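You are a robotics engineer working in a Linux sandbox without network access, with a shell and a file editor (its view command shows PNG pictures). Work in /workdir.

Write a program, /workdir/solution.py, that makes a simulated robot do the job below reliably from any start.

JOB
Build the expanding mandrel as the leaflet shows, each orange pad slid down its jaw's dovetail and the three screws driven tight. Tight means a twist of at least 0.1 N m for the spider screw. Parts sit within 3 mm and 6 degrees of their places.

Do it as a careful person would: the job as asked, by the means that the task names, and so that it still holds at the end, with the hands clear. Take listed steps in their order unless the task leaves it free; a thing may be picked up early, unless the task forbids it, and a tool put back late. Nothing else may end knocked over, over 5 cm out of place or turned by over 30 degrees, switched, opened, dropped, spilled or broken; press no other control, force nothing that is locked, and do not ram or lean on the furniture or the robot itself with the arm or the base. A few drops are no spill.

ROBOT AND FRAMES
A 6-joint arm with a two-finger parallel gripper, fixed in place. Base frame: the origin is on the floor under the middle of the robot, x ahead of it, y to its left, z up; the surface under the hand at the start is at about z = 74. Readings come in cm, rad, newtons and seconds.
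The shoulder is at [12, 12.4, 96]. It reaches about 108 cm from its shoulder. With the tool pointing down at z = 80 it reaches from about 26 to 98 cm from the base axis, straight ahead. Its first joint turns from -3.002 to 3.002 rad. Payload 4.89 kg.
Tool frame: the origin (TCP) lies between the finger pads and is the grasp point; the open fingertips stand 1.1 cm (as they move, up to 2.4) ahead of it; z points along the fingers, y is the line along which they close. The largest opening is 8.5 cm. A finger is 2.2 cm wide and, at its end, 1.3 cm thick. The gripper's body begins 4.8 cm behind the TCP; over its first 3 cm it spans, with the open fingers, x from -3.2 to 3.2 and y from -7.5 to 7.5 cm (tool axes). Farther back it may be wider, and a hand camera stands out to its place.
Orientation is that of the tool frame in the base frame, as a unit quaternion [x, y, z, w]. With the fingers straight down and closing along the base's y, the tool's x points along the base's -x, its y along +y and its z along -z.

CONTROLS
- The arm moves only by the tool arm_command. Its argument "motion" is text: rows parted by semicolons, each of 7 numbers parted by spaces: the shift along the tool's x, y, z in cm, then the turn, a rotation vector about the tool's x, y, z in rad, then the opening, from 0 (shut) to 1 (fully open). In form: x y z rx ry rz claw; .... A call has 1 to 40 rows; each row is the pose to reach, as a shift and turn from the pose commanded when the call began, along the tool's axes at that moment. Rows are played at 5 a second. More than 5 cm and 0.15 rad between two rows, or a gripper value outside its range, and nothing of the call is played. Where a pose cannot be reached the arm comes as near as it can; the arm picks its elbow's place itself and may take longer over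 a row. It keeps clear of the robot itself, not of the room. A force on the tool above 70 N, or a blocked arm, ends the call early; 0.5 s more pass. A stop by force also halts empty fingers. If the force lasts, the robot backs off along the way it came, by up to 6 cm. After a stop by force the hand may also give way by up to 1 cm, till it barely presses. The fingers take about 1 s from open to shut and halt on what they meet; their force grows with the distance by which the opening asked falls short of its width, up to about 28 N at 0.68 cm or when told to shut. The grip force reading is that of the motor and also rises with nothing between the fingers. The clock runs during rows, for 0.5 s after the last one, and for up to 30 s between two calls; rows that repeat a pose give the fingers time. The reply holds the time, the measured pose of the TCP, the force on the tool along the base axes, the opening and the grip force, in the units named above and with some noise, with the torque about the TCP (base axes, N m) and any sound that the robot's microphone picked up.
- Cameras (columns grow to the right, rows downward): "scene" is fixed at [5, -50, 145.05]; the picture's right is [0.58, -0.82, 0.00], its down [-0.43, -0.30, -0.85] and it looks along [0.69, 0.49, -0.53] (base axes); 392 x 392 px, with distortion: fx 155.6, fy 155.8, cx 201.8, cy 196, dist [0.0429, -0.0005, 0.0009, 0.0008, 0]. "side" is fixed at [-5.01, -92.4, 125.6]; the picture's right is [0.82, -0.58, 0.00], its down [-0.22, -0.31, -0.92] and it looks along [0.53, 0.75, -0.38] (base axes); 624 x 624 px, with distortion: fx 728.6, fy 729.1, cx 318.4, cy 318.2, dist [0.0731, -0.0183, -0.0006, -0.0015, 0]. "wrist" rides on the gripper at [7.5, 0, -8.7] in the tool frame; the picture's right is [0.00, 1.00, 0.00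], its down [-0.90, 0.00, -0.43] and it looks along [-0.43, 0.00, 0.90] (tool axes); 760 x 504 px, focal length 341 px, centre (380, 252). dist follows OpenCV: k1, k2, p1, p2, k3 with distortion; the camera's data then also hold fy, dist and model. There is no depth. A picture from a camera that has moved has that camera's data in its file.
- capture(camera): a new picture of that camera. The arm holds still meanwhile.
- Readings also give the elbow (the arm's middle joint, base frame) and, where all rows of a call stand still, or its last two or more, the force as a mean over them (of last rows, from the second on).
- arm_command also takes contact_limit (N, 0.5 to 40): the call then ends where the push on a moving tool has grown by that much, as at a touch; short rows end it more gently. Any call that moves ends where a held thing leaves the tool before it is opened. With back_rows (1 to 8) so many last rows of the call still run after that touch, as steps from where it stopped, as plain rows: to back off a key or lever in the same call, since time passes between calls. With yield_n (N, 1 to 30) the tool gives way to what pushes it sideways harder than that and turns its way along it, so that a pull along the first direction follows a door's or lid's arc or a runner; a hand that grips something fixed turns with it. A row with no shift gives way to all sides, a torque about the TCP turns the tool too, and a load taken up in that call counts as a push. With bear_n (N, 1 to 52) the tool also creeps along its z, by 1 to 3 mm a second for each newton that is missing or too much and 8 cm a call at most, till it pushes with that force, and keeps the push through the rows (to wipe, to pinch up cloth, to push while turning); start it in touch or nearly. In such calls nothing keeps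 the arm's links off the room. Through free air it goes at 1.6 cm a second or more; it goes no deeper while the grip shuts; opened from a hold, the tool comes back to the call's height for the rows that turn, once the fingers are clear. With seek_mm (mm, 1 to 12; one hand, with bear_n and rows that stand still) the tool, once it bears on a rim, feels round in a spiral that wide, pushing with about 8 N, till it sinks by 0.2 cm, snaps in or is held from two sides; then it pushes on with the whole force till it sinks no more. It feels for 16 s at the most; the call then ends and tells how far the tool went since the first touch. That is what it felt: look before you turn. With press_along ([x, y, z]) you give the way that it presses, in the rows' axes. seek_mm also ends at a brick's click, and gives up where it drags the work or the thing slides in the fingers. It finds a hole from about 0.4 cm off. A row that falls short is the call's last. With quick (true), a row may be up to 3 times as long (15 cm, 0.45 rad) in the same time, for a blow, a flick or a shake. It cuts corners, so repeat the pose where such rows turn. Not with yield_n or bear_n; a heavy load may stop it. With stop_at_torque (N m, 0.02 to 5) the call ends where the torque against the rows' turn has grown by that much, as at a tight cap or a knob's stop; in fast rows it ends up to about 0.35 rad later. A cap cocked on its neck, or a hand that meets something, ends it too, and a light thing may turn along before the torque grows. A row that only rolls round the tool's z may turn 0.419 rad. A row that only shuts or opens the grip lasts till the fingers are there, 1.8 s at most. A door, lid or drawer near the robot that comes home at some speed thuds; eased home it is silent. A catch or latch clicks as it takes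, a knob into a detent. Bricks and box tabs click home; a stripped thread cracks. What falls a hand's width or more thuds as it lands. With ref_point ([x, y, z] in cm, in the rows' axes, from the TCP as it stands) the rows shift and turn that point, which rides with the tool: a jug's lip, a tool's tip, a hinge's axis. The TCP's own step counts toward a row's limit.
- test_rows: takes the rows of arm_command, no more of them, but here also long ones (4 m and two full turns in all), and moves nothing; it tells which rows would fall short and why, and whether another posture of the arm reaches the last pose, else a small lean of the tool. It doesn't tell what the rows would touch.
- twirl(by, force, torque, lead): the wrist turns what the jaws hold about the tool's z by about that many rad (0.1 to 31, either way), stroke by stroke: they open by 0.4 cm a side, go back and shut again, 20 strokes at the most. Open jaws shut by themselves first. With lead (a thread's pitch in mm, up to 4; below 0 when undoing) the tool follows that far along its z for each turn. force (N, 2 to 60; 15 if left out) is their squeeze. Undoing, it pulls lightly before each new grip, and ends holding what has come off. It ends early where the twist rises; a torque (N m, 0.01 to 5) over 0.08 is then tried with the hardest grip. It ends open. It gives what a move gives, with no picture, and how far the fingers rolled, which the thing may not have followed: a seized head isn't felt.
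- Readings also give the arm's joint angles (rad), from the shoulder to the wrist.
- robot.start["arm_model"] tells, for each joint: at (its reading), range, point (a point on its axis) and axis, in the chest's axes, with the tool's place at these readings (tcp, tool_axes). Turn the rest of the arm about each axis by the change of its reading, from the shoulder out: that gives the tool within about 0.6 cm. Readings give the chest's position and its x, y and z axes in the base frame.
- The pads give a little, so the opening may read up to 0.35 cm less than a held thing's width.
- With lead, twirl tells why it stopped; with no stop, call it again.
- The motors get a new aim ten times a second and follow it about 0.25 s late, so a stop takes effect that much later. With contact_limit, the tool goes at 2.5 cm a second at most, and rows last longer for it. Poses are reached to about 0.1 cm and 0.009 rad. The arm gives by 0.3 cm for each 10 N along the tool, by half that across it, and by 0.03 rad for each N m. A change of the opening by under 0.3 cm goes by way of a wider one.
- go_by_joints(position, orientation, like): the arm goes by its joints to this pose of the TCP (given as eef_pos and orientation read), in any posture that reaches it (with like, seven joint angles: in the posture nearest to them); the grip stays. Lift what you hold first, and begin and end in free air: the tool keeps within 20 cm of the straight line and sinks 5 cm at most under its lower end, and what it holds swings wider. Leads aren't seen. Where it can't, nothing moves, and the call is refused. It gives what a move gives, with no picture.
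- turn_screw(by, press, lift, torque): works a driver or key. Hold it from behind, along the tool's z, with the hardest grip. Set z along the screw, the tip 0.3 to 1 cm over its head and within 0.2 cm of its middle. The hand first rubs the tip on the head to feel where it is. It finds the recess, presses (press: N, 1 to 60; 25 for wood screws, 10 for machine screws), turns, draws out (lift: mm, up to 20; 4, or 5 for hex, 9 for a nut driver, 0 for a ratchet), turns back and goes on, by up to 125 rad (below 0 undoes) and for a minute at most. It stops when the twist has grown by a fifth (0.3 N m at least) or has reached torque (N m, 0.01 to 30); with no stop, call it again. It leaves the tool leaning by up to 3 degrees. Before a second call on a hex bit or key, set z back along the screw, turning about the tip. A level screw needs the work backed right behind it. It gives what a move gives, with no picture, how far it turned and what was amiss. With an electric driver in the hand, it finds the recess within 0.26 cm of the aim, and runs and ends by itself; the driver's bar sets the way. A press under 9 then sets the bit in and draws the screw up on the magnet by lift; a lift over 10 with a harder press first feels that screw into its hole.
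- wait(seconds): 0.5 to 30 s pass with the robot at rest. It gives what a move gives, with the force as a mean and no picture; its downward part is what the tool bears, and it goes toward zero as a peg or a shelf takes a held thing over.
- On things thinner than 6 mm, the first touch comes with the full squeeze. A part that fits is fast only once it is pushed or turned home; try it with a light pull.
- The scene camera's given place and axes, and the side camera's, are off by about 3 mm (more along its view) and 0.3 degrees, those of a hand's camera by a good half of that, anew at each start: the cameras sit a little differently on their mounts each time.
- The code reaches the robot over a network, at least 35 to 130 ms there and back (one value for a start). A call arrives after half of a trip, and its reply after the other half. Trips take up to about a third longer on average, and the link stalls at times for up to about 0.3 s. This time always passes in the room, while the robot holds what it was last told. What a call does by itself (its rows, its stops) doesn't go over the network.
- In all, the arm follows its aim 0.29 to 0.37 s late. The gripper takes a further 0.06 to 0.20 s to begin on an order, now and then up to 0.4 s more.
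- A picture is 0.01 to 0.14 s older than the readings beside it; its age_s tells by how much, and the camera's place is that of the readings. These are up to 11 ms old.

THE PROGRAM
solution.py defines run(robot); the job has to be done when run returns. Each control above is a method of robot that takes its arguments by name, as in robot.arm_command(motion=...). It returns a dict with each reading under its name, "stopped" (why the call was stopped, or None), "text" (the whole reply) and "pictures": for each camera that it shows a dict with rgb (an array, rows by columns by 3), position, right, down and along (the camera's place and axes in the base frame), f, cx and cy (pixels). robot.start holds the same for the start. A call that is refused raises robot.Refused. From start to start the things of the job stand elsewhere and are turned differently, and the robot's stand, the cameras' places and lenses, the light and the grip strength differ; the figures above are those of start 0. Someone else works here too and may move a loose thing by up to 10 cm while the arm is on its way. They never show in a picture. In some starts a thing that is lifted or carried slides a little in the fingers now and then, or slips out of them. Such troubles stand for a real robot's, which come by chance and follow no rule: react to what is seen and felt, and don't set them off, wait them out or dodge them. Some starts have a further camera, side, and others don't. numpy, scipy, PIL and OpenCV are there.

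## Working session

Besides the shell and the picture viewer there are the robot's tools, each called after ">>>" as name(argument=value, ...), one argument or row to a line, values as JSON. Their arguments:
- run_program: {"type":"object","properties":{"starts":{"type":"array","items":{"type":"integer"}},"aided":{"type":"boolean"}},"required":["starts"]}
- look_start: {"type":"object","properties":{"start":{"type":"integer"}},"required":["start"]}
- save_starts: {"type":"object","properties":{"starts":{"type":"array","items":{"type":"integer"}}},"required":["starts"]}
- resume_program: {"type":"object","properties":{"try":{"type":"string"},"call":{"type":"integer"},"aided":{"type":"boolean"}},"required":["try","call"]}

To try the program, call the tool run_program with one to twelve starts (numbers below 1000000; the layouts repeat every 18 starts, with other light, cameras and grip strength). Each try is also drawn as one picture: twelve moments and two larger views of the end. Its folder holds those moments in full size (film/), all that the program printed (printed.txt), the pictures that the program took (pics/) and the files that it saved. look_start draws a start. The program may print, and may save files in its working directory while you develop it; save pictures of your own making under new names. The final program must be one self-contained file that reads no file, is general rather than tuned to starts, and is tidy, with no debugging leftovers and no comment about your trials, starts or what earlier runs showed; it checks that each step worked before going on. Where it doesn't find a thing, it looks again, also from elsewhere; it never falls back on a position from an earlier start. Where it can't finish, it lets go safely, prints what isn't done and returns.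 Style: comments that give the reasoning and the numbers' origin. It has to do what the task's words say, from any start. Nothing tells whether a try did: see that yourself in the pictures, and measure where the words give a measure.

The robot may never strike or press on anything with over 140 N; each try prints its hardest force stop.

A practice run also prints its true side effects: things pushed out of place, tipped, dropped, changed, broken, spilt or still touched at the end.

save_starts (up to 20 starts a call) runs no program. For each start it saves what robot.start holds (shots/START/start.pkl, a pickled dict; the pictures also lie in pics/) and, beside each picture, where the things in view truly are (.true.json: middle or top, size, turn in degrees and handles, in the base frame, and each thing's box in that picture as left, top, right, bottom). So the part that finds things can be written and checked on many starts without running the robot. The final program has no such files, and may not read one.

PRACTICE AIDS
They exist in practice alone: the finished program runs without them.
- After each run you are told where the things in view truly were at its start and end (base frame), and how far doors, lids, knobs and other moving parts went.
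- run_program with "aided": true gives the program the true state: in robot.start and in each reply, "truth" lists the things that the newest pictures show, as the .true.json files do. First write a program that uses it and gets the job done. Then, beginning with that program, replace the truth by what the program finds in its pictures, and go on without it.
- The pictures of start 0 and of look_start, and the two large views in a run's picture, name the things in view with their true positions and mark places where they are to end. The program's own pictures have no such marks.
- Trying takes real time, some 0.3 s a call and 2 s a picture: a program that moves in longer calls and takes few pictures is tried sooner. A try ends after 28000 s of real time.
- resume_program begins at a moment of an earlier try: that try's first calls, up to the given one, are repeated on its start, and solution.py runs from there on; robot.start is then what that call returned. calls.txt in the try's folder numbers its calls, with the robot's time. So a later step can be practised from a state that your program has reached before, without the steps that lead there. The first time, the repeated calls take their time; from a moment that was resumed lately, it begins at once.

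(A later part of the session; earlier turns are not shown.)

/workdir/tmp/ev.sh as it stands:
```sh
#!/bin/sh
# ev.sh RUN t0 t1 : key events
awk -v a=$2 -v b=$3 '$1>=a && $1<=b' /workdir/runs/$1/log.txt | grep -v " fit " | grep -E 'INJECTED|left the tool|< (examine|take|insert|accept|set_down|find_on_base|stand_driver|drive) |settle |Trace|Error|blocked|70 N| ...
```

>>> run_program(
  starts=[256,258,261,264,265,267,266,252,254,259,262,268],
  aided=true,
)

```text
start 256: the program ran to its end; ended at 1265 s after 571 calls; force stops 0; side effects: none; picture: runs/038_start256/film.png
truly, at the start (base frame, cm): mandrel jaw middle [81.6, 0.2, 76.1], turned -44.0 degrees; orange rubber pad middle [62.5, 5.7, 75.7], turned 167.0 degrees; mandrel jaw middle [89.2, -3.6, 76.1], turned 73.0 degrees; orange rubber pad middle [30.5, 34.6, 75.7], turned -122.0 degrees; mandrel jaw middle [69.8, 4.5, 76.1], turned -98.0 degrees; orange rubber pad middle [41.7, 22.9, 75.7], turned 95.0 degrees; mandrel jaw middle [75.2, 17.4, 76.1], turned 54.0 degrees; orange rubber pad middle [63.6, 42.3, 75.7], turned 5.0 degrees; mandrel jaw middle [75.0, 3.4, 76.1], turned -111.0 degrees; orange rubber pad middle [31.6, 43.3, 75.7], turned -153.0 degrees; mandrel jaw middle [78.5, -11.5, 76.1], turned 24.0 degrees; orange rubber pad middle [56.6, 52.3, 75.7], turned 173.0 degrees; green return spring middle [50.7, 29.1, 74.9], turned 91.0 degrees; white spreader cone middle [51.6, 40.2, 76.0], turned -59.0 degrees; blue retaining spider middle [45.1, 56.2, 74.9], turned 175.0 degrees; spider screw middle [53.5, 9.4, 74.9], turned 121.0 degrees
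truly, at the end (base frame, cm): mandrel jaw middle [66.6, 20.4, 78.7], turned 15.0 degrees; orange rubber pad middle [51.8, 16.5, 79.1], turned -165.0 degrees; mandrel jaw middle [54.3, 17.1, 78.7], turned -165.0 degrees; orange rubber pad middle [58.2, 10.1, 79.1], turned -105.0 degrees; mandrel jaw middle [65.0, 14.1, 78.7], turned -45.0 degrees; orange rubber pad middle [54.2, 25.0, 79.1], turned 134.0 degrees; mandrel jaw middle [62.1, 24.9, 78.7], turned 75.0 degrees; orange rubber pad middle [66.8, 12.3, 79.1], turned -46.0 degrees; mandrel jaw middle [58.8, 12.5, 78.7], turned -105.0 degrees; orange rubber pad middle [62.7, 27.3, 79.1], turned 75.0 degrees; mandrel jaw middle [55.9, 23.2, 78.7], turned 135.0 degrees; orange rubber pad middle [69.0, 21.1, 79.1], turned 15.0 degrees; green return spring middle [60.5, 18.8, 77.5], turned 70.0 degrees; white spreader cone middle [60.4, 18.8, 80.4], turned -72.0 degrees; blue retaining spider middle [59.9, 20.5, 83.4], turned -165.0 degrees; spider screw middle [55.5, 13.8, 82.6], turned 63.0 degrees
The mandrel is built, its screws tight.

start 258: the program ran to its end; ended at 2057 s after 787 calls; force stops 0; side effects: none; picture: runs/038_start258/film.png
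truly, at the start (base frame, cm): mandrel jaw middle [85.9, 10.8, 76.1], turned -129.0 degrees; orange rubber pad middle [54.4, 32.3, 75.7], turned 17.0 degrees; mandrel jaw middle [77.3, 8.7, 76.1], turned 162.0 degrees; orange rubber pad middle [65.1, 56.6, 75.7], turned -175.0 degrees; mandrel jaw middle [85.2, 26.2, 76.1], turned 124.0 degrees; orange rubber pad middle [52.8, 41.6, 75.7], turned -13.0 degrees; mandrel jaw middle [95.8, -8.4, 76.1], turned -72.0 degrees; orange rubber pad middle [81.2, 18.6, 75.7], turned -5.0 degrees; mandrel jaw middle [85.7, -1.8, 76.1], turned 42.0 degrees; orange rubber pad middle [45.5, 38.7, 75.7], turned -68.0 degrees; mandrel jaw middle [93.2, 0.8, 76.1], turned -101.0 degrees; orange rubber pad middle [58.6, 20.4, 75.7], turned 133.0 degrees; green return spring middle [85.8, 17.5, 74.9], turned 127.0 degrees; white spreader cone middle [67.4, 41.8, 76.0], turned -56.0 degrees; blue retaining spider middle [51.1, 52.8, 74.9], turned -180.0 degrees; spider screw middle [61.4, 51.5, 74.9], turned 123.0 degrees
truly, at the end (base frame, cm): mandrel jaw middle [68.7, 17.5, 78.7], turned -105.0 degrees; orange rubber pad middle [54.4, 32.3, 75.7], turned 17.0 degrees; mandrel jaw middle [65.9, 28.2, 78.7], turned 135.0 degrees; orange rubber pad middle [65.1, 56.6, 75.7], turned -175.0 degrees; mandrel jaw middle [72.1, 29.9, 78.7], turned 75.0 degrees; orange rubber pad middle [52.8, 41.6, 75.7], turned -13.0 degrees; mandrel jaw middle [76.5, 25.3, 78.7], turned 15.0 degrees; orange rubber pad middle [81.2, 18.6, 75.7], turned -5.0 degrees; mandrel jaw middle [74.9, 19.2, 78.7], turned -45.0 degrees; orange rubber pad middle [45.5, 38.7, 75.7], turned -68.0 degrees; mandrel jaw middle [80.6, 7.8, 76.1], turned -1.0 degrees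; orange rubber pad middle [58.6, 20.4, 75.7], turned 133.0 degrees; green return spring middle [70.4, 23.8, 77.5], turned 146.0 degrees; white spreader cone middle [67.4, 41.8, 76.0], turned -56.0 degrees; blue retaining spider middle [51.1, 52.8, 74.9], turned -180.0 degrees; spider screw middle [61.4, 51.5, 74.9], turned 123.0 degrees
Stopped: a jaw would not go into its place
Not done: 1 jaw(s) not fitted, 6 pad(s) not fitted, 1 cone(s) not fitted, 1 spider(s) not fitted, 3 screw(s) not fitted, 3 screw(s) not tight

start 261: the program ran to its end; ended at 3002 s after 1140 calls; force stops 0; side effects: mandrel tools power is still touched; picture: runs/038_start261/film.png
truly, at the start (base frame, cm): mandrel jaw middle [90.2, 9.0, 76.1], turned -31.0 degrees; orange rubber pad middle [50.7, 25.6, 75.7], turned -99.0 degrees; mandrel jaw middle [79.4, 2.0, 76.1], turned -9.0 degrees; orange rubber pad middle [29.6, 51.5, 75.7], turned -1.0 degrees; mandrel jaw middle [86.5, -2.0, 76.1], turned 178.0 degrees; orange rubber pad middle [33.2, 43.9, 75.7], turned -59.0 degrees; mandrel jaw middle [77.6, 21.8, 76.1], turned 66.0 degrees; orange rubber pad middle [52.3, 36.4, 75.7], turned -147.0 degrees; mandrel jaw middle [81.7, 14.1, 76.1], turned -58.0 degrees; orange rubber pad middle [41.8, 39.6, 75.7], turned 1.0 degrees; mandrel jaw middle [100.3, 3.9, 76.1], turned 77.0 degrees; orange rubber pad middle [41.9, 33.7, 75.7], turned -75.0 degrees; green return spring middle [67.7, 12.7, 74.9], turned -139.0 degrees; white spreader cone middle [64.5, 51.6, 76.0], turned 90.0 degrees; blue retaining spider middle [46.8, 54.8, 74.9], turned 86.0 degrees; spider screw middle [60.0, 40.0, 74.9], turned 100.0 degrees
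truly, at the end (base frame, cm): mandrel jaw middle [59.2, 22.1, 78.7], turned -165.0 degrees; orange rubber pad middle [56.7, 21.4, 79.1], turned -165.0 degrees; mandrel jaw middle [63.7, 17.4, 78.7], turned -105.0 degrees; orange rubber pad middle [73.9, 26.1, 79.1], turned 15.0 degrees; mandrel jaw middle [60.9, 28.3, 78.7], turned 135.0 degrees; orange rubber pad middle [67.6, 32.2, 79.1], turned 75.0 degrees; mandrel jaw middle [71.6, 25.4, 78.7], turned 15.0 degrees; orange rubber pad middle [59.0, 30.1, 79.1], turned 136.0 degrees; mandrel jaw middle [70.0, 19.1, 78.7], turned -45.0 degrees; orange rubber pad middle [71.8, 17.4, 79.1], turned -45.0 degrees; mandrel jaw middle [67.0, 29.8, 78.7], turned 75.0 degrees; orange rubber pad middle [63.0, 15.0, 79.1], turned -104.0 degrees; green return spring middle [65.4, 23.6, 77.5], turned -125.0 degrees; white spreader cone middle [65.5, 23.7, 80.4], turned 74.0 degrees; blue retaining spider middle [67.1, 23.3, 83.4], turned 75.0 degrees; spider screw middle [62.1, 33.0, 74.4], turned 145.0 degrees
^^^^^^^^^^^^^^^^^^^^^^^^^^^^^^^^
  File "solution.py", line 2458, in _sd
    r = _sl(self, goal, step, force); j = _S['job']
  File "solution.py", line 1202, in slide
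    if not self.play(poses + poses[-1:], **({'contact_limit': force} if force else {})):
           ~~~~~~~~~^^^^^^^^^^^^^^^^^^^^^^^^^^^^^^^^^^^^^^^^^^^^^^^^^^^^^^^^^^^^^^^^^^^
  File "solution.py", line 2385, in _p
    if self.reply['t'] - self.robot.start['t'] > _LIMIT: raise RuntimeError('dev time limit')
                                                         ^^^^^^^^^^^^^^^^^^^^^^^^^^^^^^^^^^^^
RuntimeError: dev time limit

start 264: the program did not end by itself; ended at 1018 s after 480 calls; force stops 0; side effects: none; picture: runs/038_start264/film.png
truly, at the start (base frame, cm): mandrel jaw middle [37.9, 20.7, 76.1], turned 87.0 degrees; orange rubber pad middle [42.2, 45.9, 75.7], turned 25.0 degrees; mandrel jaw middle [90.6, -14.4, 76.1], turned 12.0 degrees; orange rubber pad middle [41.2, 38.5, 75.7], turned -3.0 degrees; mandrel jaw middle [72.2, -14.6, 76.1], turned 162.0 degrees; orange rubber pad middle [33.1, 26.3, 75.7], turned 5.0 degrees; mandrel jaw middle [79.0, -8.9, 76.1], turned 80.0 degrees; orange rubber pad middle [70.4, 8.9, 75.7], turned -82.0 degrees; mandrel jaw middle [72.2, -3.0, 76.1], turned 125.0 degrees; orange rubber pad middle [30.5, 34.5, 75.7], turned -164.0 degrees; mandrel jaw middle [61.5, -3.0, 76.1], turned 59.0 degrees; orange rubber pad middle [59.4, 49.0, 75.7], turned -148.0 degrees; green return spring middle [59.4, 27.5, 74.9], turned 97.0 degrees; white spreader cone middle [54.9, 34.9, 76.0], turned 180.0 degrees; blue retaining spider middle [28.1, 51.4, 74.9], turned -125.0 degrees; spider screw middle [74.7, 2.6, 74.9], turned 70.0 degrees
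truly, at the end (base frame, cm): mandrel jaw middle [50.8, 18.3, 78.7], turned 135.0 degrees; orange rubber pad middle [64.1, 15.9, 79.1], turned 15.0 degrees; mandrel jaw middle [49.2, 12.0, 78.7], turned -165.0 degrees; orange rubber pad middle [46.8, 11.4, 79.1], turned -165.0 degrees; mandrel jaw middle [53.8, 7.5, 78.7], turned -105.0 degrees; orange rubber pad middle [49.0, 20.1, 79.1], turned 135.0 degrees; mandrel jaw middle [59.9, 9.1, 78.7], turned -45.0 degrees; orange rubber pad middle [61.7, 7.3, 79.1], turned -45.0 degrees; mandrel jaw middle [61.7, 15.3, 78.7], turned 15.0 degrees; orange rubber pad middle [57.7, 22.4, 79.1], turned 75.0 degrees; mandrel jaw middle [57.1, 20.0, 78.7], turned 76.0 degrees; orange rubber pad middle [53.1, 5.0, 79.1], turned -105.0 degrees; green return spring middle [55.4, 13.8, 77.5], turned 77.0 degrees; white spreader cone middle [55.4, 13.7, 80.4], turned 166.0 degrees; blue retaining spider middle [55.1, 15.5, 83.4], turned -166.0 degrees; spider screw middle [74.7, 2.6, 74.9], turned 70.0 degrees

start 265: the program ran to its end; ended at 1327 s after 649 calls; force stops 0; side effects: none; picture: runs/038_start265/film.png
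truly, at the start (base frame, cm): mandrel jaw middle [13.6, 54.4, 76.1], turned 12.0 degrees; orange rubber pad middle [2.1, 59.6, 75.7], turned -136.0 degrees; mandrel jaw middle [59.1, 68.3, 76.1], turned 42.0 degrees; orange rubber pad middle [-3.1, 63.4, 75.7], turned 142.0 degrees; mandrel jaw middle [50.5, 88.3, 76.1], turned 171.0 degrees; orange rubber pad middle [-13.8, 70.7, 75.7], turned -63.0 degrees; mandrel jaw middle [52.9, 70.7, 76.1], turned 93.0 degrees; orange rubber pad middle [-18.5, 64.7, 75.7], turned -42.0 degrees; mandrel jaw middle [35.6, 56.6, 76.1], turned -48.0 degrees; orange rubber pad middle [-11.0, 58.4, 75.7], turned 31.0 degrees; mandrel jaw middle [43.4, 67.3, 76.1], turned -16.0 degrees; orange rubber pad middle [7.0, 60.9, 75.7], turned -125.0 degrees; green return spring middle [31.6, 77.8, 74.9], turned 153.0 degrees; white spreader cone middle [-1.7, 78.6, 76.0], turned -97.0 degrees; blue retaining spider middle [-23.5, 83.2, 74.9], turned 1.0 degrees; spider screw middle [29.8, 71.1, 74.9], turned -120.0 degrees
truly, at the end (base frame, cm): mandrel jaw middle [22.1, 61.0, 78.7], turned -60.0 degrees; orange rubber pad middle [14.4, 74.1, 79.1], turned 120.0 degrees; mandrel jaw middle [15.7, 72.1, 78.7], turned 120.0 degrees; orange rubber pad middle [23.3, 74.3, 79.1], turned 60.0 degrees; mandrel jaw middle [12.4, 66.5, 78.7], turned 180.0 degrees; orange rubber pad middle [27.7, 66.5, 79.1], turned 0.0 degrees; mandrel jaw middle [22.0, 72.1, 78.7], turned 60.0 degrees; orange rubber pad middle [14.3, 58.7, 79.1], turned -120.0 degrees; mandrel jaw middle [25.2, 66.5, 78.7], turned 0.0 degrees; orange rubber pad middle [23.4, 58.9, 79.1], turned -59.0 degrees; mandrel jaw middle [15.6, 61.0, 78.7], turned -120.0 degrees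; orange rubber pad middle [9.9, 66.4, 79.1], turned 180.0 degrees; green return spring middle [18.8, 66.5, 77.5], turned 153.0 degrees; white spreader cone middle [18.9, 66.6, 80.4], turned -123.0 degrees; blue retaining spider middle [18.9, 64.8, 83.4], turned 0.0 degrees; spider screw middle [25.0, 70.1, 82.6], turned 165.0 degrees
The mandrel is built, its screws tight.

start 267: the program ran to its end; ended at 1394 s after 600 calls; force stops 0; side effects: none; picture: runs/038_start267/film.png
truly, at the start (base frame, cm): mandrel jaw middle [82.0, 14.7, 76.1], turned -175.0 degrees; orange rubber pad middle [56.1, 31.6, 75.7], turned -135.0 degrees; mandrel jaw middle [89.4, 11.1, 76.1], turned -101.0 degrees; orange rubber pad middle [46.5, 53.9, 75.7], turned -29.0 degrees; mandrel jaw middle [82.4, 9.0, 76.1], turned -36.0 degrees; orange rubber pad middle [35.9, 53.4, 75.7], turned -6.0 degrees; mandrel jaw middle [68.4, 15.7, 76.1], turned 136.0 degrees; orange rubber pad middle [75.1, 14.2, 75.7], turned 156.0 degrees; mandrel jaw middle [108.6, 12.0, 76.1], turned -126.0 degrees; orange rubber pad middle [48.5, 38.2, 75.7], turned -108.0 degrees; mandrel jaw middle [95.2, 7.6, 76.1], turned -86.0 degrees; orange rubber pad middle [49.6, 61.5, 75.7], turned -39.0 degrees; green return spring middle [84.2, 22.4, 74.9], turned -178.0 degrees; white spreader cone middle [64.5, 50.6, 76.0], turned -28.0 degrees; blue retaining spider middle [64.6, 70.2, 74.9], turned -157.0 degrees; spider screw middle [61.3, 23.0, 74.9], turned 155.0 degrees
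truly, at the end (base frame, cm): mandrel jaw middle [68.8, 22.6, 78.7], turned -105.0 degrees; orange rubber pad middle [64.1, 35.1, 79.1], turned 135.0 degrees; mandrel jaw middle [65.9, 33.3, 78.7], turned 135.0 degrees; orange rubber pad middle [72.7, 37.5, 79.1], turned 75.0 degrees; mandrel jaw middle [74.9, 24.2, 78.7], turned -45.0 degrees; orange rubber pad middle [79.1, 31.1, 79.1], turned 15.0 degrees; mandrel jaw middle [64.2, 27.1, 78.7], turned -165.0 degrees; orange rubber pad middle [76.7, 22.6, 79.1], turned -46.0 degrees; mandrel jaw middle [72.0, 35.0, 78.7], turned 75.0 degrees; orange rubber pad middle [68.1, 20.2, 79.1], turned -105.0 degrees; mandrel jaw middle [76.7, 30.4, 78.7], turned 15.0 degrees; orange rubber pad middle [61.8, 26.6, 79.1], turned -165.0 degrees; green return spring middle [70.4, 28.7, 77.5], turned -162.0 degrees; white spreader cone middle [70.4, 28.8, 80.4], turned -43.0 degrees; blue retaining spider middle [69.9, 30.4, 83.4], turned -165.0 degrees; spider screw middle [65.5, 23.8, 82.6], turned 38.0 degrees
The mandrel is built, its screws tight.

start 266: the program ran to its end; ended at 2080 s after 667 calls; force stops 0; side effects: none; picture: runs/038_start266/film.png
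truly, at the start (base frame, cm): mandrel jaw middle [47.0, 72.2, 76.1], turned -115.0 degrees; orange rubber pad middle [11.1, 70.0, 75.7], turned 132.0 degrees; mandrel jaw middle [48.7, 94.0, 76.1], turned -98.0 degrees; orange rubber pad middle [2.4, 69.2, 75.7], turned -101.0 degrees; mandrel jaw middle [43.9, 77.8, 76.1], turned 17.0 degrees; orange rubber pad middle [-2.6, 63.9, 75.7], turned -66.0 degrees; mandrel jaw middle [18.4, 78.1, 76.1], turned -128.0 degrees; orange rubber pad middle [-11.4, 68.6, 75.7], turned -11.0 degrees; mandrel jaw middle [54.9, 68.2, 76.1], turned -71.0 degrees; orange rubber pad middle [15.2, 66.3, 75.7], turned 62.0 degrees; mandrel jaw middle [61.5, 59.9, 76.1], turned 168.0 degrees; orange rubber pad middle [-6.3, 73.3, 75.7], turned -91.0 degrees; green return spring middle [18.2, 57.1, 74.9], turned -52.0 degrees; white spreader cone middle [12.8, 85.6, 76.0], turned -19.0 degrees; blue retaining spider middle [-11.7, 93.0, 74.9], turned -29.0 degrees; spider screw middle [-4.3, 83.1, 74.9], turned -132.0 degrees
truly, at the end (base frame, cm): mandrel jaw middle [32.7, 64.6, 78.7], turned -60.0 degrees; orange rubber pad middle [11.1, 70.0, 75.7], turned 132.0 degrees; mandrel jaw middle [41.6, 100.4, 75.2], turned 68.0 degrees; orange rubber pad middle [2.4, 69.2, 75.7], turned -101.0 degrees; mandrel jaw middle [35.9, 70.0, 78.7], turned 0.0 degrees; orange rubber pad middle [-2.6, 63.9, 75.7], turned -66.0 degrees; mandrel jaw middle [23.2, 70.0, 78.7], turned 180.0 degrees; orange rubber pad middle [-11.4, 68.6, 75.7], turned -11.0 degrees; mandrel jaw middle [32.6, 75.6, 78.7], turned 60.0 degrees; orange rubber pad middle [15.2, 66.3, 75.7], turned 62.0 degrees; mandrel jaw middle [26.3, 64.6, 78.7], turned -120.0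 degrees; orange rubber pad middle [-6.3, 73.3, 75.7], turned -91.0 degrees; green return spring middle [29.5, 70.1, 77.5], turned -47.0 degrees; white spreader cone middle [12.8, 85.6, 76.0], turned -19.0 degrees; blue retaining spider middle [-11.7, 93.0, 74.9], turned -29.0 degrees; spider screw middle [-4.3, 83.1, 74.9], turned -132.0 degrees
Stopped: a jaw would not go into its place
Not done: 1 jaw(s) not fitted, 6 pad(s) not fitted, 1 cone(s) not fitted, 1 spider(s) not fitted, 3 screw(s) not fitted, 3 screw(s) not tight, the driver is not in its block

start 252: the program ran to its end; ended at 3002 s after 1142 calls; force stops 0; side effects: none; picture: runs/038_start252/film.png
truly, at the start (base frame, cm): mandrel jaw middle [62.1, -6.8, 76.1], turned 103.0 degrees; orange rubber pad middle [40.0, 8.4, 75.7], turned 31.0 degrees; mandrel jaw middle [40.7, -27.0, 76.1], turned 172.0 degrees; orange rubber pad middle [55.1, -2.5, 75.7], turned 75.0 degrees; mandrel jaw middle [50.9, -51.8, 76.1], turned -58.0 degrees; orange rubber pad middle [39.7, 26.3, 75.7], turned 118.0 degrees; mandrel jaw middle [38.5, -6.4, 76.1], turned 158.0 degrees; orange rubber pad middle [50.5, 3.5, 75.7], turned -75.0 degrees; mandrel jaw middle [58.8, -41.4, 76.1], turned 122.0 degrees; orange rubber pad middle [46.7, 9.6, 75.7], turned -1.0 degrees; mandrel jaw middle [48.9, -42.9, 76.1], turned 83.0 degrees; orange rubber pad middle [56.7, 10.4, 75.7], turned -132.0 degrees; green return spring middle [46.7, -1.3, 74.9], turned 112.0 degrees; white spreader cone middle [68.8, 1.8, 76.0], turned 140.0 degrees; blue retaining spider middle [53.9, 24.3, 74.9], turned 46.0 degrees; spider screw middle [41.1, 1.1, 74.9], turned -79.0 degrees
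truly, at the end (base frame, cm): mandrel jaw middle [48.8, -8.9, 78.7], turned 90.0 degrees; orange rubber pad middle [41.0, -19.9, 79.1], turned -149.0 degrees; mandrel jaw middle [48.8, -21.7, 78.7], turned -90.0 degrees; orange rubber pad middle [48.7, -6.5, 79.1], turned 90.0 degrees; mandrel jaw middle [54.4, -18.6, 78.7], turned -30.0 degrees; orange rubber pad middle [41.0, -10.9, 79.1], turned 150.0 degrees; mandrel jaw middle [43.2, -18.6, 78.7], turned -150.0 degrees; orange rubber pad middle [56.5, -10.9, 79.1], turned 31.0 degrees; mandrel jaw middle [43.2, -12.2, 78.7], turned 150.0 degrees; orange rubber pad middle [56.5, -19.9, 79.1], turned -30.0 degrees; mandrel jaw middle [54.3, -12.2, 78.7], turned 30.0 degrees; orange rubber pad middle [48.8, -24.2, 79.1], turned -90.0 degrees; green return spring middle [48.8, -15.3, 77.5], turned 88.0 degrees; white spreader cone middle [48.9, -15.4, 80.4], turned 110.0 degrees; blue retaining spider middle [49.8, -17.0, 83.4], turned 29.0 degrees; spider screw middle [51.0, -12.4, 81.1], turned -17.0 degrees
        ~^^^^^^^^^^^^^^^
  File "solution.py", line 1814, in find_on_base
    if self.go(record.tool):
       ~~~~~~~^^^^^^^^^^^^^
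  File "solution.py", line 1610, in go
    self.arm.travel(corners)
    ~~~~~~~~~~~~~~~^^^^^^^^^
  File "solution.py", line 1192, in travel
    if not self.play(poses[:count]):
           ~~~~~~~~~^^^^^^^^^^^^^^^
  File "solution.py", line 2385, in _p
    if self.reply['t'] - self.robot.start['t'] > _LIMIT: raise RuntimeError('dev time limit')
                                                         ^^^^^^^^^^^^^^^^^^^^^^^^^^^^^^^^^^^^
RuntimeError: dev time limit

start 254: the program ran to its end; ended at 2217 s after 953 calls; force stops 0; side effects: none; picture: runs/038_start254/film.png
truly, at the start (base frame, cm): mandrel jaw middle [62.5, 21.8, 76.1], turned 105.0 degrees; orange rubber pad middle [33.5, 54.4, 75.7], turned -152.0 degrees; mandrel jaw middle [89.1, 20.4, 76.1], turned 167.0 degrees; orange rubber pad middle [40.3, 45.1, 75.7], turned -142.0 degrees; mandrel jaw middle [80.1, 21.2, 76.1], turned 153.0 degrees; orange rubber pad middle [51.6, 51.0, 75.7], turned -18.0 degrees; mandrel jaw middle [80.7, 27.9, 76.1], turned 37.0 degrees; orange rubber pad middle [56.4, 62.7, 75.7], turned -98.0 degrees; mandrel jaw middle [82.3, 14.1, 76.1], turned -75.0 degrees; orange rubber pad middle [53.7, 28.8, 75.7], turned -88.0 degrees; mandrel jaw middle [103.2, 14.9, 76.1], turned -144.0 degrees; orange rubber pad middle [46.6, 55.4, 75.7], turned 170.0 degrees; green return spring middle [69.2, 49.9, 74.9], turned -40.0 degrees; white spreader cone middle [60.9, 47.4, 76.0], turned -179.0 degrees; blue retaining spider middle [56.5, 79.1, 74.9], turned -164.0 degrees; spider screw middle [70.2, 67.3, 74.9], turned -165.0 degrees
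truly, at the end (base frame, cm): mandrel jaw middle [59.2, 32.0, 78.7], turned -165.0 degrees; orange rubber pad middle [71.8, 27.3, 79.1], turned -45.0 degrees; mandrel jaw middle [60.9, 38.3, 78.7], turned 136.0 degrees; orange rubber pad middle [56.8, 31.3, 79.1], turned -165.0 degrees; mandrel jaw middle [63.8, 27.4, 78.7], turned -105.0 degrees; orange rubber pad middle [67.7, 42.2, 79.1], turned 74.0 degrees; mandrel jaw middle [71.5, 35.3, 78.7], turned 15.0 degrees; orange rubber pad middle [63.2, 25.0, 79.1], turned -105.0 degrees; mandrel jaw middle [70.0, 29.1, 78.7], turned -45.0 degrees; orange rubber pad middle [73.9, 35.9, 79.1], turned 15.0 degrees; mandrel jaw middle [67.0, 39.8, 78.7], turned 75.0 degrees; orange rubber pad middle [59.1, 40.0, 79.1], turned 135.0 degrees; green return spring middle [65.4, 33.6, 77.5], turned -48.0 degrees; white spreader cone middle [65.4, 33.7, 80.4], turned 168.0 degrees; blue retaining spider middle [65.0, 35.4, 83.4], turned -165.0 degrees; spider screw middle [63.6, 40.5, 82.6], turned 117.0 degrees
The mandrel is built, its screws tight.

start 259: the program ran to its end; ended at 1845 s after 747 calls; force stops 0; side effects: none; picture: runs/038_start259/film.png
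truly, at the start (base frame, cm): mandrel jaw middle [99.2, 3.1, 76.1], turned -99.0 degrees; orange rubber pad middle [67.4, 5.7, 75.7], turned -25.0 degrees; mandrel jaw middle [100.4, -5.5, 76.1], turned -26.0 degrees; orange rubber pad middle [54.0, 25.9, 75.7], turned -71.0 degrees; mandrel jaw middle [82.3, -5.9, 76.1], turned 72.0 degrees; orange rubber pad middle [52.5, 33.2, 75.7], turned 53.0 degrees; mandrel jaw middle [95.9, 22.8, 76.1], turned -75.0 degrees; orange rubber pad middle [53.7, 20.3, 75.7], turned 1.0 degrees; mandrel jaw middle [84.9, 20.9, 76.1], turned 180.0 degrees; orange rubber pad middle [34.9, 43.7, 75.7], turned -27.0 degrees; mandrel jaw middle [76.7, 2.7, 76.1], turned 115.0 degrees; orange rubber pad middle [55.1, 47.9, 75.7], turned -9.0 degrees; green return spring middle [44.9, 34.1, 74.9], turned -28.0 degrees; white spreader cone middle [72.7, 44.2, 76.0], turned 1.0 degrees; blue retaining spider middle [43.9, 56.5, 74.9], turned -98.0 degrees; spider screw middle [76.2, 28.2, 74.4], turned -74.0 degrees
truly, at the end (base frame, cm): mandrel jaw middle [75.0, 14.2, 78.7], turned -45.0 degrees; orange rubber pad middle [76.8, 12.5, 79.1], turned -44.0 degrees; mandrel jaw middle [76.7, 20.3, 78.7], turned 15.0 degrees; orange rubber pad middle [61.8, 16.4, 79.1], turned -165.0 degrees; mandrel jaw middle [72.1, 24.9, 78.7], turned 75.0 degrees; orange rubber pad middle [72.7, 27.3, 79.1], turned 75.0 degrees; mandrel jaw middle [68.8, 12.4, 78.7], turned -105.0 degrees; orange rubber pad middle [64.0, 25.1, 79.1], turned 135.0 degrees; mandrel jaw middle [64.2, 17.0, 78.7], turned -166.0 degrees; orange rubber pad middle [68.1, 9.9, 79.1], turned -106.0 degrees; mandrel jaw middle [65.8, 23.3, 78.7], turned 135.0 degrees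; orange rubber pad middle [79.1, 20.9, 79.1], turned 15.0 degrees; green return spring middle [70.4, 18.8, 77.5], turned -49.0 degrees; white spreader cone middle [70.5, 18.7, 80.4], turned -17.0 degrees; blue retaining spider middle [70.0, 20.5, 83.4], turned -165.0 degrees; spider screw middle [77.2, 16.9, 82.6], turned -140.0 degrees
The mandrel is built, its screws tight.

start 262: the program ran to its end; ended at 1479 s after 666 calls; force stops 0; side effects: none; picture: runs/038_start262/film.png
truly, at the start (base frame, cm): mandrel jaw middle [34.6, -64.8, 76.1], turned 118.0 degrees; orange rubber pad middle [32.2, -24.2, 75.7], turned 156.0 degrees; mandrel jaw middle [37.3, -56.8, 76.1], turned 82.0 degrees; orange rubber pad middle [40.4, -5.0, 75.7], turned -79.0 degrees; mandrel jaw middle [65.6, -54.5, 76.1], turned -152.0 degrees; orange rubber pad middle [46.5, 1.2, 75.7], turned -81.0 degrees; mandrel jaw middle [51.1, -40.7, 76.1], turned 171.0 degrees; orange rubber pad middle [50.0, -20.2, 75.7], turned 43.0 degrees; mandrel jaw middle [42.6, -47.5, 76.1], turned 177.0 degrees; orange rubber pad middle [34.1, -12.8, 75.7], turned 120.0 degrees; mandrel jaw middle [46.3, -63.2, 76.1], turned -157.0 degrees; orange rubber pad middle [55.9, -22.7, 75.7], turned -46.0 degrees; green return spring middle [61.3, -5.3, 74.9], turned 134.0 degrees; white spreader cone middle [53.8, -11.0, 76.0], turned -90.0 degrees; blue retaining spider middle [67.0, 8.4, 74.9], turned 130.0 degrees; spider screw middle [60.9, -40.5, 74.9], turned 168.0 degrees
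truly, at the end (base frame, cm): mandrel jaw middle [36.3, -26.3, 78.7], turned 150.0 degrees; orange rubber pad middle [34.2, -25.1, 79.1], turned 150.0 degrees; mandrel jaw middle [41.8, -23.1, 78.7], turned 90.0 degrees; orange rubber pad middle [34.1, -33.9, 79.1], turned -151.0 degrees; mandrel jaw middle [47.4, -26.2, 78.7], turned 30.0 degrees; orange rubber pad middle [41.9, -38.4, 79.1], turned -90.0 degrees; mandrel jaw middle [41.8, -35.9, 78.7], turned -89.0 degrees; orange rubber pad middle [49.6, -25.0, 79.1], turned 31.0 degrees; mandrel jaw middle [36.3, -32.7, 78.7], turned -150.0 degrees; orange rubber pad middle [41.9, -20.7, 79.1], turned 90.0 degrees; mandrel jaw middle [47.4, -32.7, 78.7], turned -30.0 degrees; orange rubber pad middle [49.6, -33.9, 79.1], turned -29.0 degrees; green return spring middle [41.8, -29.4, 77.5], turned 94.0 degrees; white spreader cone middle [41.8, -29.5, 80.4], turned -118.0 degrees; blue retaining spider middle [42.7, -31.0, 83.4], turned 29.0 degrees; spider screw middle [45.3, -23.4, 82.6], turned 98.0 degrees
The mandrel is built, its screws tight.

start 268: the program ran to its end; ended at 1313 s after 578 calls; force stops 0; side effects: none; picture: runs/038_start268/film.png
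truly, at the start (base frame, cm): mandrel jaw middle [80.1, 12.6, 76.1], turned 30.0 degrees; orange rubber pad middle [68.9, 31.6, 75.7], turned 103.0 degrees; mandrel jaw middle [78.2, -2.4, 76.1], turned 111.0 degrees; orange rubber pad middle [56.2, 34.0, 75.7], turned 44.0 degrees; mandrel jaw middle [101.6, -1.6, 76.1], turned -107.0 degrees; orange rubber pad middle [39.2, 29.9, 75.7], turned -27.0 degrees; mandrel jaw middle [82.7, -15.0, 76.1], turned -123.0 degrees; orange rubber pad middle [62.3, 27.5, 75.7], turned 120.0 degrees; mandrel jaw middle [66.1, -0.9, 76.1], turned 96.0 degrees; orange rubber pad middle [55.4, 44.2, 75.7], turned 77.0 degrees; mandrel jaw middle [88.4, -1.1, 76.1], turned 79.0 degrees; orange rubber pad middle [52.9, 9.8, 75.7], turned -176.0 degrees; green return spring middle [47.8, 25.7, 74.9], turned -135.0 degrees; white spreader cone middle [67.9, 42.9, 76.0], turned -171.0 degrees; blue retaining spider middle [41.8, 48.2, 74.9], turned 180.0 degrees; spider screw middle [61.8, 2.7, 74.9], turned 34.0 degrees
truly, at the end (base frame, cm): mandrel jaw middle [71.6, 15.3, 78.7], turned 15.0 degrees; orange rubber pad middle [67.8, 22.3, 79.1], turned 75.0 degrees; mandrel jaw middle [70.0, 9.1, 78.7], turned -45.0 degrees; orange rubber pad middle [74.0, 16.0, 79.1], turned 15.0 degrees; mandrel jaw middle [59.2, 12.0, 78.7], turned -165.0 degrees; orange rubber pad middle [63.1, 5.1, 79.1], turned -105.0 degrees; mandrel jaw middle [63.7, 7.5, 78.7], turned -105.0 degrees; orange rubber pad middle [59.0, 20.0, 79.1], turned 135.0 degrees; mandrel jaw middle [60.8, 18.2, 78.7], turned 135.0 degrees; orange rubber pad middle [71.7, 7.3, 79.1], turned -45.0 degrees; mandrel jaw middle [67.1, 19.8, 78.7], turned 75.0 degrees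; orange rubber pad middle [56.8, 11.3, 79.1], turned -165.0 degrees; green return spring middle [65.4, 13.8, 77.5], turned -163.0 degrees; white spreader cone middle [65.5, 13.7, 80.4], turned 174.0 degrees; blue retaining spider middle [65.0, 15.3, 83.4], turned -165.0 degrees; spider screw middle [60.5, 8.7, 82.6], turned -36.0 degrees
The mandrel is built, its screws tight.
```

```bash
cd /workdir; cp -r runs/038_start264 /tmp/ 2>/dev/null; tail -8 runs/038_start264/log.txt | cut -c1-200; tail -3 runs/038_start264/calls.txt | cut -c1-250; cat runs/038_start264/printed.txt | tail; ls runs/038_start264 | grep -v pkl; free -m; df -h /workdir | tail -1
```

```text
  990   > clear_base screw
  990    > find_on_base screw
  992     pic 80 [49.57  7.75 88.36] [ 0.87 -0.  ]
  994     pic 81 [57.75  5.72 88.3 ] [1.92 0.  ]
 1002     pic 82 [61.98 12.15 88.11] [-0.7 -0. ]
 1012     pic 83 [60.   18.63 88.26] [0.35 0.  ]
 1016     pic 84 [53.84 20.15 88.23] [1.92 0.  ]
 1018     pic 85 [48.97 15.2  88.14] [ 2.44 -0.  ]
478 1015.6 s capture
479 1017.6 s arm_command
480 1017.7 s capture
calls.txt
film
film.png
log.txt
pics
printed.txt
solution.py
               total        used        free      shared  buff/cache   available
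Mem:            3987         400        2801          13        1046        3586
Swap:              0           0           0
/dev/vda        252G   14G   68G  17% /
```

```bash
cd /workdir && tmp/ev.sh 038_start258 300 2100 | awk 'NR>12' | head -70
```

```text
 432 accept <jaw [76.43 25.32 76.6 ] y15.4 r0> True = True
 439 settle True <jaw [109.57 -4.54 75.18] y-70.0 r1> tilt 90 [111.54 -3.83 75.18] 17s [([111.4, -3.
 439 examine <jaw [109.57 -4.54 75.18] y-70.0 r1> = True
 439 plan <jaw [109.57 -4.54 75.18] y-70.0 r1> None 1.6s
 439 plan <jaw [109.57 -4.54 75.18] y-70.0 r1> Plan(jaw open7.4 pitch0.8) 1.0s
 477 take Plan(jaw open7.4 pitch0.8) = False
 482 settle True <jaw [109.76 -4.04 75.18] y-66.7 r1> tilt 90 [111.69 -3.21 75.18] 18s [([111.5, -3.
 482 examine <jaw [109.76 -4.04 75.18] y-66.7 r1> = True
 482 plan <jaw [109.76 -4.04 75.18] y-66.7 r1> None 1.4s
 482 plan <jaw [109.76 -4.04 75.18] y-66.7 r1> Plan(jaw open7.4 pitch0.8) 0.9s
 518 take Plan(jaw open7.4 pitch0.8) = False
 523 settle True <jaw [109.9 -3.37 75.18] y-65.9 r1> tilt 90 [111.82 -2.52 75.18] 17s [([111.7, -2.6
 523 examine <jaw [109.9 -3.37 75.18] y-65.9 r1> = True
 523 plan <jaw [109.9 -3.37 75.18] y-65.9 r1> None 1.5s
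 523 plan <jaw [109.9 -3.37 75.18] y-65.9 r1> Plan(jaw open7.4 pitch0.8) 0.8s
 557 take Plan(jaw open7.4 pitch0.8) = False
 562 settle True <jaw [110.11 -2.71 75.18] y-65.3 r1> tilt 90 [112.01 -1.83 75.18] 17s [([111.8, -1.
 562 examine <jaw [110.11 -2.71 75.18] y-65.3 r1> = True
 562 plan <jaw [110.11 -2.71 75.18] y-65.3 r1> None 1.2s
 562 plan <jaw [110.11 -2.71 75.18] y-65.3 r1> Plan(jaw open7.4 pitch0.8) 0.9s
 596 take Plan(jaw open7.4 pitch0.8) = False
 601 settle True <jaw [110.22 -2.11 75.18] y-64.3 r1> tilt 90 [112.12 -1.2 75.18] 17s [([112.0, -1.3
 601 examine <jaw [110.22 -2.11 75.18] y-64.3 r1> = True
 601 plan <jaw [110.22 -2.11 75.18] y-64.3 r1> None 1.3s
 601 plan <jaw [110.22 -2.11 75.18] y-64.3 r1> Plan(jaw open7.4 pitch0.8) 1.0s
 636 take Plan(jaw open7.4 pitch0.8) = False
 892 settle True <jaw [110.39 -1.43 75.18] y-64.1 r1> tilt 90 [112.28 -0.51 75.18] 12s [([112.1, -0.
 892 examine <jaw [110.39 -1.43 75.18] y-64.1 r1> = True
 892 plan <jaw [110.39 -1.43 75.18] y-64.1 r1> None 0.8s
 892 plan <jaw [110.39 -1.43 75.18] y-64.1 r1> Plan(jaw open7.4 pitch0.8) 0.5s
 920 take Plan(jaw open7.4 pitch0.8) = False
 1027 settle True <jaw [110.53 -0.75 75.18] y-63.3 r1> tilt 90 [112.41 0.19 75.18] 14s [([112.2, 0.1
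 1027 examine <jaw [110.53 -0.75 75.18] y-63.3 r1> = True
 1027 plan <jaw [110.53 -0.75 75.18] y-63.3 r1> None 1.1s
 1027 plan <jaw [110.53 -0.75 75.18] y-63.3 r1> Plan(jaw open7.4 pitch0.8) 0.8s
 1066 take Plan(jaw open7.4 pitch0.8) = False
 1071 settle True <jaw [110.65 -0.08 75.18] y-61.6 r1> tilt 90 [112.5 0.92 75.18] 14s [([112.3, 0.8,
 1071 examine <jaw [110.65 -0.08 75.18] y-61.6 r1> = True
 1071 plan <jaw [110.65 -0.08 75.18] y-61.6 r1> None 1.0s
 1071 plan <jaw [110.65 -0.08 75.18] y-61.6 r1> Plan(jaw open7.4 pitch0.8) 0.5s
 1109 take Plan(jaw open7.4 pitch0.8) = False
 1114 settle True <jaw [110.75 0.56 75.18] y-60.2 r1> tilt 90 [112.57 1.6 75.18] 16s [([112.4, 1.5, 
 1114 examine <jaw [110.75 0.56 75.18] y-60.2 r1> = True
 1114 plan <jaw [110.75 0.56 75.18] y-60.2 r1> None 1.0s
 1114 plan <jaw [110.75 0.56 75.18] y-60.2 r1> None 1.2s
 1114 plan <jaw [110.75 0.56 75.18] y-60.2 r1> None 0.9s
 1114 plan <jaw [110.75 0.56 75.18] y-60.2 r1> None 0.7s
 1114 plan <jaw [110.75 0.56 75.18] y-60.2 r1> None 0.9s
 1114 plan <jaw [110.75 0.56 75.18] y-60.2 r1> None 0.8s
 1172 settle True <jaw [110.73 0.55 75.18] y-60.1 r1> tilt 90 [112.55 1.6 75.18] 16s [([112.4, 1.5, 
 1172 examine <jaw [110.73 0.55 75.18] y-60.1 r1> = True
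 1172 plan <jaw [110.73 0.55 75.18] y-60.1 r1> None 1.1s
 1172 plan <jaw [110.73 0.55 75.18] y-60.1 r1> Plan(jaw open7.4 pitch0.8) 0.7s
 1208 take Plan(jaw open7.4 pitch0.8) = True
 1228 set_down = <jaw [85. -0.1 75.18] y0.0 r1>
 1239 settle True <jaw [85.53 0.12 75.18] y27.8 r1> tilt 90 [84.55 1.98 75.18] 10s [([84.6, 1.9, 75.
 1239 examine <jaw [85.53 0.12 75.18] y27.8 r1> = True
 1239 plan <jaw [85.53 0.12 75.18] y27.8 r1> Plan(jaw open5.4 pitch-0.8) 0.3s
 1269 take Plan(jaw open5.4 pitch-0.8) = True
 1289 set_down = <jaw [85. 12. 74.] y0.0 r0>
 1292 examine <jaw [84.97 11.92 74. ] y-0.1 r0> = True
 1292 plan <jaw [84.97 11.92 74. ] y-0.1 r0> None 2.4s
 1300 examine <jaw [84.95 11.91 74. ] y-0.1 r0> = True
 1300 plan <jaw [84.95 11.91 74. ] y-0.1 r0> None 2.1s
 1300 plan <jaw [84.95 11.91 74. ] y-0.1 r0> Plan(jaw open3.7 pitch0.0) 0.4s
 1316 take Plan(jaw open3.7 pitch0.0) = True
 1332 set_down = <jaw [76. 7. 74.] y0.0 r0>
 1334 examine <jaw [75.98 7. 74. ] y-0.3 r0> = True
 1334 plan <jaw [75.98 7. 74. ] y-0.3 r0> None 2.4s
 1340 examine <jaw [75.96 7.01 74. ] y-0.2 r0> = True
```

```bash
cd /workdir && dmesg 2>/dev/null | tail -5 | cut -c1-200; tail -1 runs/038_start258/log.txt | sed 's/> </>\n</g' | cut -c1-80 | grep -v "pad\|leaflet\|wall"; awk '$1>=439 && $1<=478' runs/038_start258/log.txt | cut -c1-190 | grep -v "fit " | head -30; tmp/ev.sh 038_start258 0 432 | grep -v "examine\|plan <" | tail -12
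```

```text
 2056  end cpu 653 [-0.11  0.14  0.06 -0.35  3.39 -2.06] <base [70.35 23.77 74. 
<holder [95.81 19.51 74.  ] y45.1 r0 s4>
<driver [95.81 19.51 74.5 ] y45.1 r0 s0>
<spring [70.4  23.89 76.6 ] y14.0 r0 s0>
<jaw [72.   29.94 76.6 ] y75.0 r0 s0>
<jaw [65.84 28.24 76.6 ] y135.3 r0 s0>
<jaw [68.67 17.58 76.6 ] y-105.1 r0 s0>
<jaw [74.78 19.27 76.6 ] y-45.3 r0 s0>
<jaw [76.43 25.32 76.6 ] y15.4 r0 s0>
<cone [67.37 41.8  74.  ] y-1.4 r0 s11>
<strip [83.87 33.02 74.  ] y134.9 r0 s13>
<screw [61.24 51.63 74.  ] y2.9 r0 s14>
<screw [89.55 30.28 74.  ] y5.4 r0 s15>
<screw [101.58  24.2   74.  ] y9.3 r0 s10>
<spider [51.08 51.05 74.  ] y90.2 r0 s12>
  439    pic 47 [105.53  -6.35  84.62] [-2.87  0.7 ]
  439    settle True <jaw [109.57  -4.54  75.18] y-70.0 r1 s16> tilt 90 [111.54  -3.83  75.18] 17s [([111.4, -3.8, 75.2], 90, -68.0)]
  439    see 1.4s
  439    see 2.5s
  439    see 0.7s
  439   < examine <jaw [109.57  -4.54  75.18] y-70.0 r1 s16> = True
  439   > plan_detour <jaw [109.57  -4.54  75.18] y-70.0 r1 s16>
  439    plan <jaw [109.57  -4.54  75.18] y-70.0 r1 s16> None 1.6s
  439    plan <jaw [109.57  -4.54  75.18] y-70.0 r1 s16> Plan(jaw cost4.0 open7.4 pitch0.8) 1.0s
  439   < plan_detour = Plan(jaw cost4.0 open7.4 pitch0.8)
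  466     pic 48 [110.85  -3.52  80.86] [2.99 0.75]
  466    < is_in_place <jaw [109.57  -4.54  75.18] y-70.0 r1 s16> = True
  477   < take Plan(jaw cost4.0 open7.4 pitch0.8) = False
  477  < try_part = None
  477  > try_part jaw
 269 take Plan(jaw open3.7 pitch0.0) = True
 286 insert [68.68 17.56 76.6 ] = 0.01
 293 accept <jaw [68.67 17.58 76.6 ] y-105.1 r0> True = True
 309 take Plan(jaw open3.7 pitch0.0) = True
 325 insert [74.89 19.22 76.6 ] = 0.03
 332 accept <jaw [74.78 19.27 76.6 ] y-45.3 r0> True = True
 348 take Plan(jaw open3.7 pitch0.0) = True
 354 stop [91.06 5.78 90.52] goal [76.43 25.39 86.62] [-0.6, 0.7, 0.6] gap 0.0 the held thing left t
 384 find_on_base = None
 404 take Plan(jaw open3.7 pitch0.0) = True
 425 insert [76.56 25.43 76.6 ] = 0.02
 432 accept <jaw [76.43 25.32 76.6 ] y15.4 r0> True = True
```

```bash
cd /workdir && tmp/ev.sh 038_start266 250 2100 | grep -v "examine.*True" | cut -c1-95 | awk 'NR>8' | head -75
```

```text
 336 take Plan(jaw open3.7 pitch0.0) = True
 357 insert [26.26 64.48 76.6 ] = 0.02
 363 accept <jaw [26.29 64.56 76.6 ] y-119.6 r0> True = True
 366 plan <jaw [48.67 93.9 74. ] y-98.3 r0> None 0.2s
 366 plan <jaw [48.67 93.9 74. ] y-98.3 r0> None 3.2s
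 366 plan <jaw [48.67 93.9 74. ] y-98.3 r0> None 2.5s
 366 plan <jaw [48.67 93.9 74. ] y-98.3 r0> Plan(jaw open3.7 pitch-0.6) 0.7s
 366 plan <driver [50.49 85.04 74.5 ] y90.2 r0> Plan(driver open5.5 pitch0.8) 0.3s
 389 take Plan(driver open5.5 pitch0.8) = True
 411 set_down = <driver [61.5 70.49 76.2 ] y-150.0 r1>
 424 settle True <jaw [48.65 93.9 74. ] y-98.2 r0> tilt 0 [48.65 93.9 76.1 ] 15s [([48.7, 94.0,
 424 plan <jaw [48.65 93.9 74. ] y-98.2 r0> Plan(jaw open3.7 pitch-0.6) 0.2s
 456 take Plan(jaw open3.7 pitch-0.6) = True
 462 stop [47.22 90.12 93.44] goal [27.25 67.2 93.5 ] [-1.3, 0.0, 1.5] gap 0.01 the held thing 
 507 find_on_base = None
 549 settle True <jaw [ 39.6 101.1 75.18] y68.1 r2> tilt 90 [ 41.55 100.32 75.18] 18s [([41.6, 
 549 plan <jaw [ 39.6 101.1 75.18] y68.1 r2> None 1.7s
 549 plan <jaw [ 39.6 101.1 75.18] y68.1 r2> None 1.3s
 549 plan <jaw [ 39.6 101.1 75.18] y68.1 r2> None 1.1s
 549 plan <jaw [ 39.6 101.1 75.18] y68.1 r2> None 1.0s
 549 plan <jaw [ 39.6 101.1 75.18] y68.1 r2> None 1.4s
 549 plan <jaw [ 39.6 101.1 75.18] y68.1 r2> None 1.3s
 581 settle True <jaw [ 39.68 101.14 75.18] y67.1 r2> tilt 90 [ 41.61 100.32 75.18] 15s [([41.6
 581 plan <jaw [ 39.68 101.14 75.18] y67.1 r2> None 1.2s
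 581 plan <jaw [ 39.68 101.14 75.18] y67.1 r2> None 1.2s
 581 plan <jaw [ 39.68 101.14 75.18] y67.1 r2> None 1.1s
 581 plan <jaw [ 39.68 101.14 75.18] y67.1 r2> None 1.2s
 581 plan <jaw [ 39.68 101.14 75.18] y67.1 r2> None 1.3s
 581 plan <jaw [ 39.68 101.14 75.18] y67.1 r2> None 1.2s
 610 settle True <jaw [ 39.67 101.12 75.18] y66.9 r2> tilt 90 [ 41.6 100.3 75.18] 14s [([41.6, 
 610 plan <jaw [ 39.67 101.12 75.18] y66.9 r2> None 1.1s
 610 plan <jaw [ 39.67 101.12 75.18] y66.9 r2> None 1.2s
 610 plan <jaw [ 39.67 101.12 75.18] y66.9 r2> None 1.2s
 610 plan <jaw [ 39.67 101.12 75.18] y66.9 r2> None 1.2s
 610 plan <jaw [ 39.67 101.12 75.18] y66.9 r2> None 1.2s
 610 plan <jaw [ 39.67 101.12 75.18] y66.9 r2> None 1.2s
 637 settle True <jaw [ 39.66 101.13 75.18] y67.1 r2> tilt 90 [ 41.6 100.32 75.18] 15s [([41.6,
 637 plan <jaw [ 39.66 101.13 75.18] y67.1 r2> None 1.2s
 637 plan <jaw [ 39.66 101.13 75.18] y67.1 r2> None 1.2s
 637 plan <jaw [ 39.66 101.13 75.18] y67.1 r2> None 1.2s
 637 plan <jaw [ 39.66 101.13 75.18] y67.1 r2> None 1.1s
 637 plan <jaw [ 39.66 101.13 75.18] y67.1 r2> None 1.0s
 637 plan <jaw [ 39.66 101.13 75.18] y67.1 r2> None 1.2s
 665 settle True <jaw [ 39.66 101.13 75.18] y67.2 r2> tilt 90 [ 41.59 100.31 75.18] 15s [([41.6
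 665 plan <jaw [ 39.66 101.13 75.18] y67.2 r2> None 1.1s
 665 plan <jaw [ 39.66 101.13 75.18] y67.2 r2> None 1.2s
 665 plan <jaw [ 39.66 101.13 75.18] y67.2 r2> None 1.3s
 665 plan <jaw [ 39.66 101.13 75.18] y67.2 r2> None 1.1s
 665 plan <jaw [ 39.66 101.13 75.18] y67.2 r2> None 1.1s
 665 plan <jaw [ 39.66 101.13 75.18] y67.2 r2> None 1.1s
 850 settle True <jaw [ 39.66 101.11 75.18] y67.1 r2> tilt 90 [ 41.59 100.29 75.18] 14s [([41.6
 850 plan <jaw [ 39.66 101.11 75.18] y67.1 r2> None 1.1s
 850 plan <jaw [ 39.66 101.11 75.18] y67.1 r2> None 1.0s
 850 plan <jaw [ 39.66 101.11 75.18] y67.1 r2> None 0.8s
 850 plan <jaw [ 39.66 101.11 75.18] y67.1 r2> None 0.8s
 850 plan <jaw [ 39.66 101.11 75.18] y67.1 r2> None 1.0s
 850 plan <jaw [ 39.66 101.11 75.18] y67.1 r2> None 0.8s
 981 settle False <jaw [ 34.88 102.2 78.2 ] y0.5 r5> tilt 180 [ 34.88 102.2 76.1 ] 9s []
 981 examine <jaw [ 34.88 102.2 78.2 ] y0.5 r5> = False
 1079 settle True <jaw [ 39.59 101.11 75.18] y67.9 r2> tilt 90 [ 41.54 100.32 75.18] 17s [([41.
 1079 plan <jaw [ 39.59 101.11 75.18] y67.9 r2> None 0.9s
 1079 plan <jaw [ 39.59 101.11 75.18] y67.9 r2> None 0.8s
 1079 plan <jaw [ 39.59 101.11 75.18] y67.9 r2> None 1.0s
 1079 plan <jaw [ 39.59 101.11 75.18] y67.9 r2> None 1.4s
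 1079 plan <jaw [ 39.59 101.11 75.18] y67.9 r2> None 1.3s
 1079 plan <jaw [ 39.59 101.11 75.18] y67.9 r2> None 1.3s
 1109 settle True <jaw [ 39.66 101.12 75.18] y67.0 r2> tilt 90 [ 41.6 100.3 75.18] 15s [([41.6,
 1109 plan <jaw [ 39.66 101.12 75.18] y67.0 r2> None 0.9s
 1109 plan <jaw [ 39.66 101.12 75.18] y67.0 r2> None 0.8s
 1109 plan <jaw [ 39.66 101.12 75.18] y67.0 r2> None 1.1s
 1109 plan <jaw [ 39.66 101.12 75.18] y67.0 r2> None 0.9s
 1109 plan <jaw [ 39.66 101.12 75.18] y67.0 r2> None 0.8s
 1109 plan <jaw [ 39.66 101.12 75.18] y67.0 r2> None 0.8s
 1135 settle True <jaw [ 39.69 101.11 75.18] y67.2 r2> tilt 90 [ 41.62 100.3 75.18] 17s [([41.6
 1135 plan <jaw [ 39.69 101.11 75.18] y67.2 r2> None 1.2s
```

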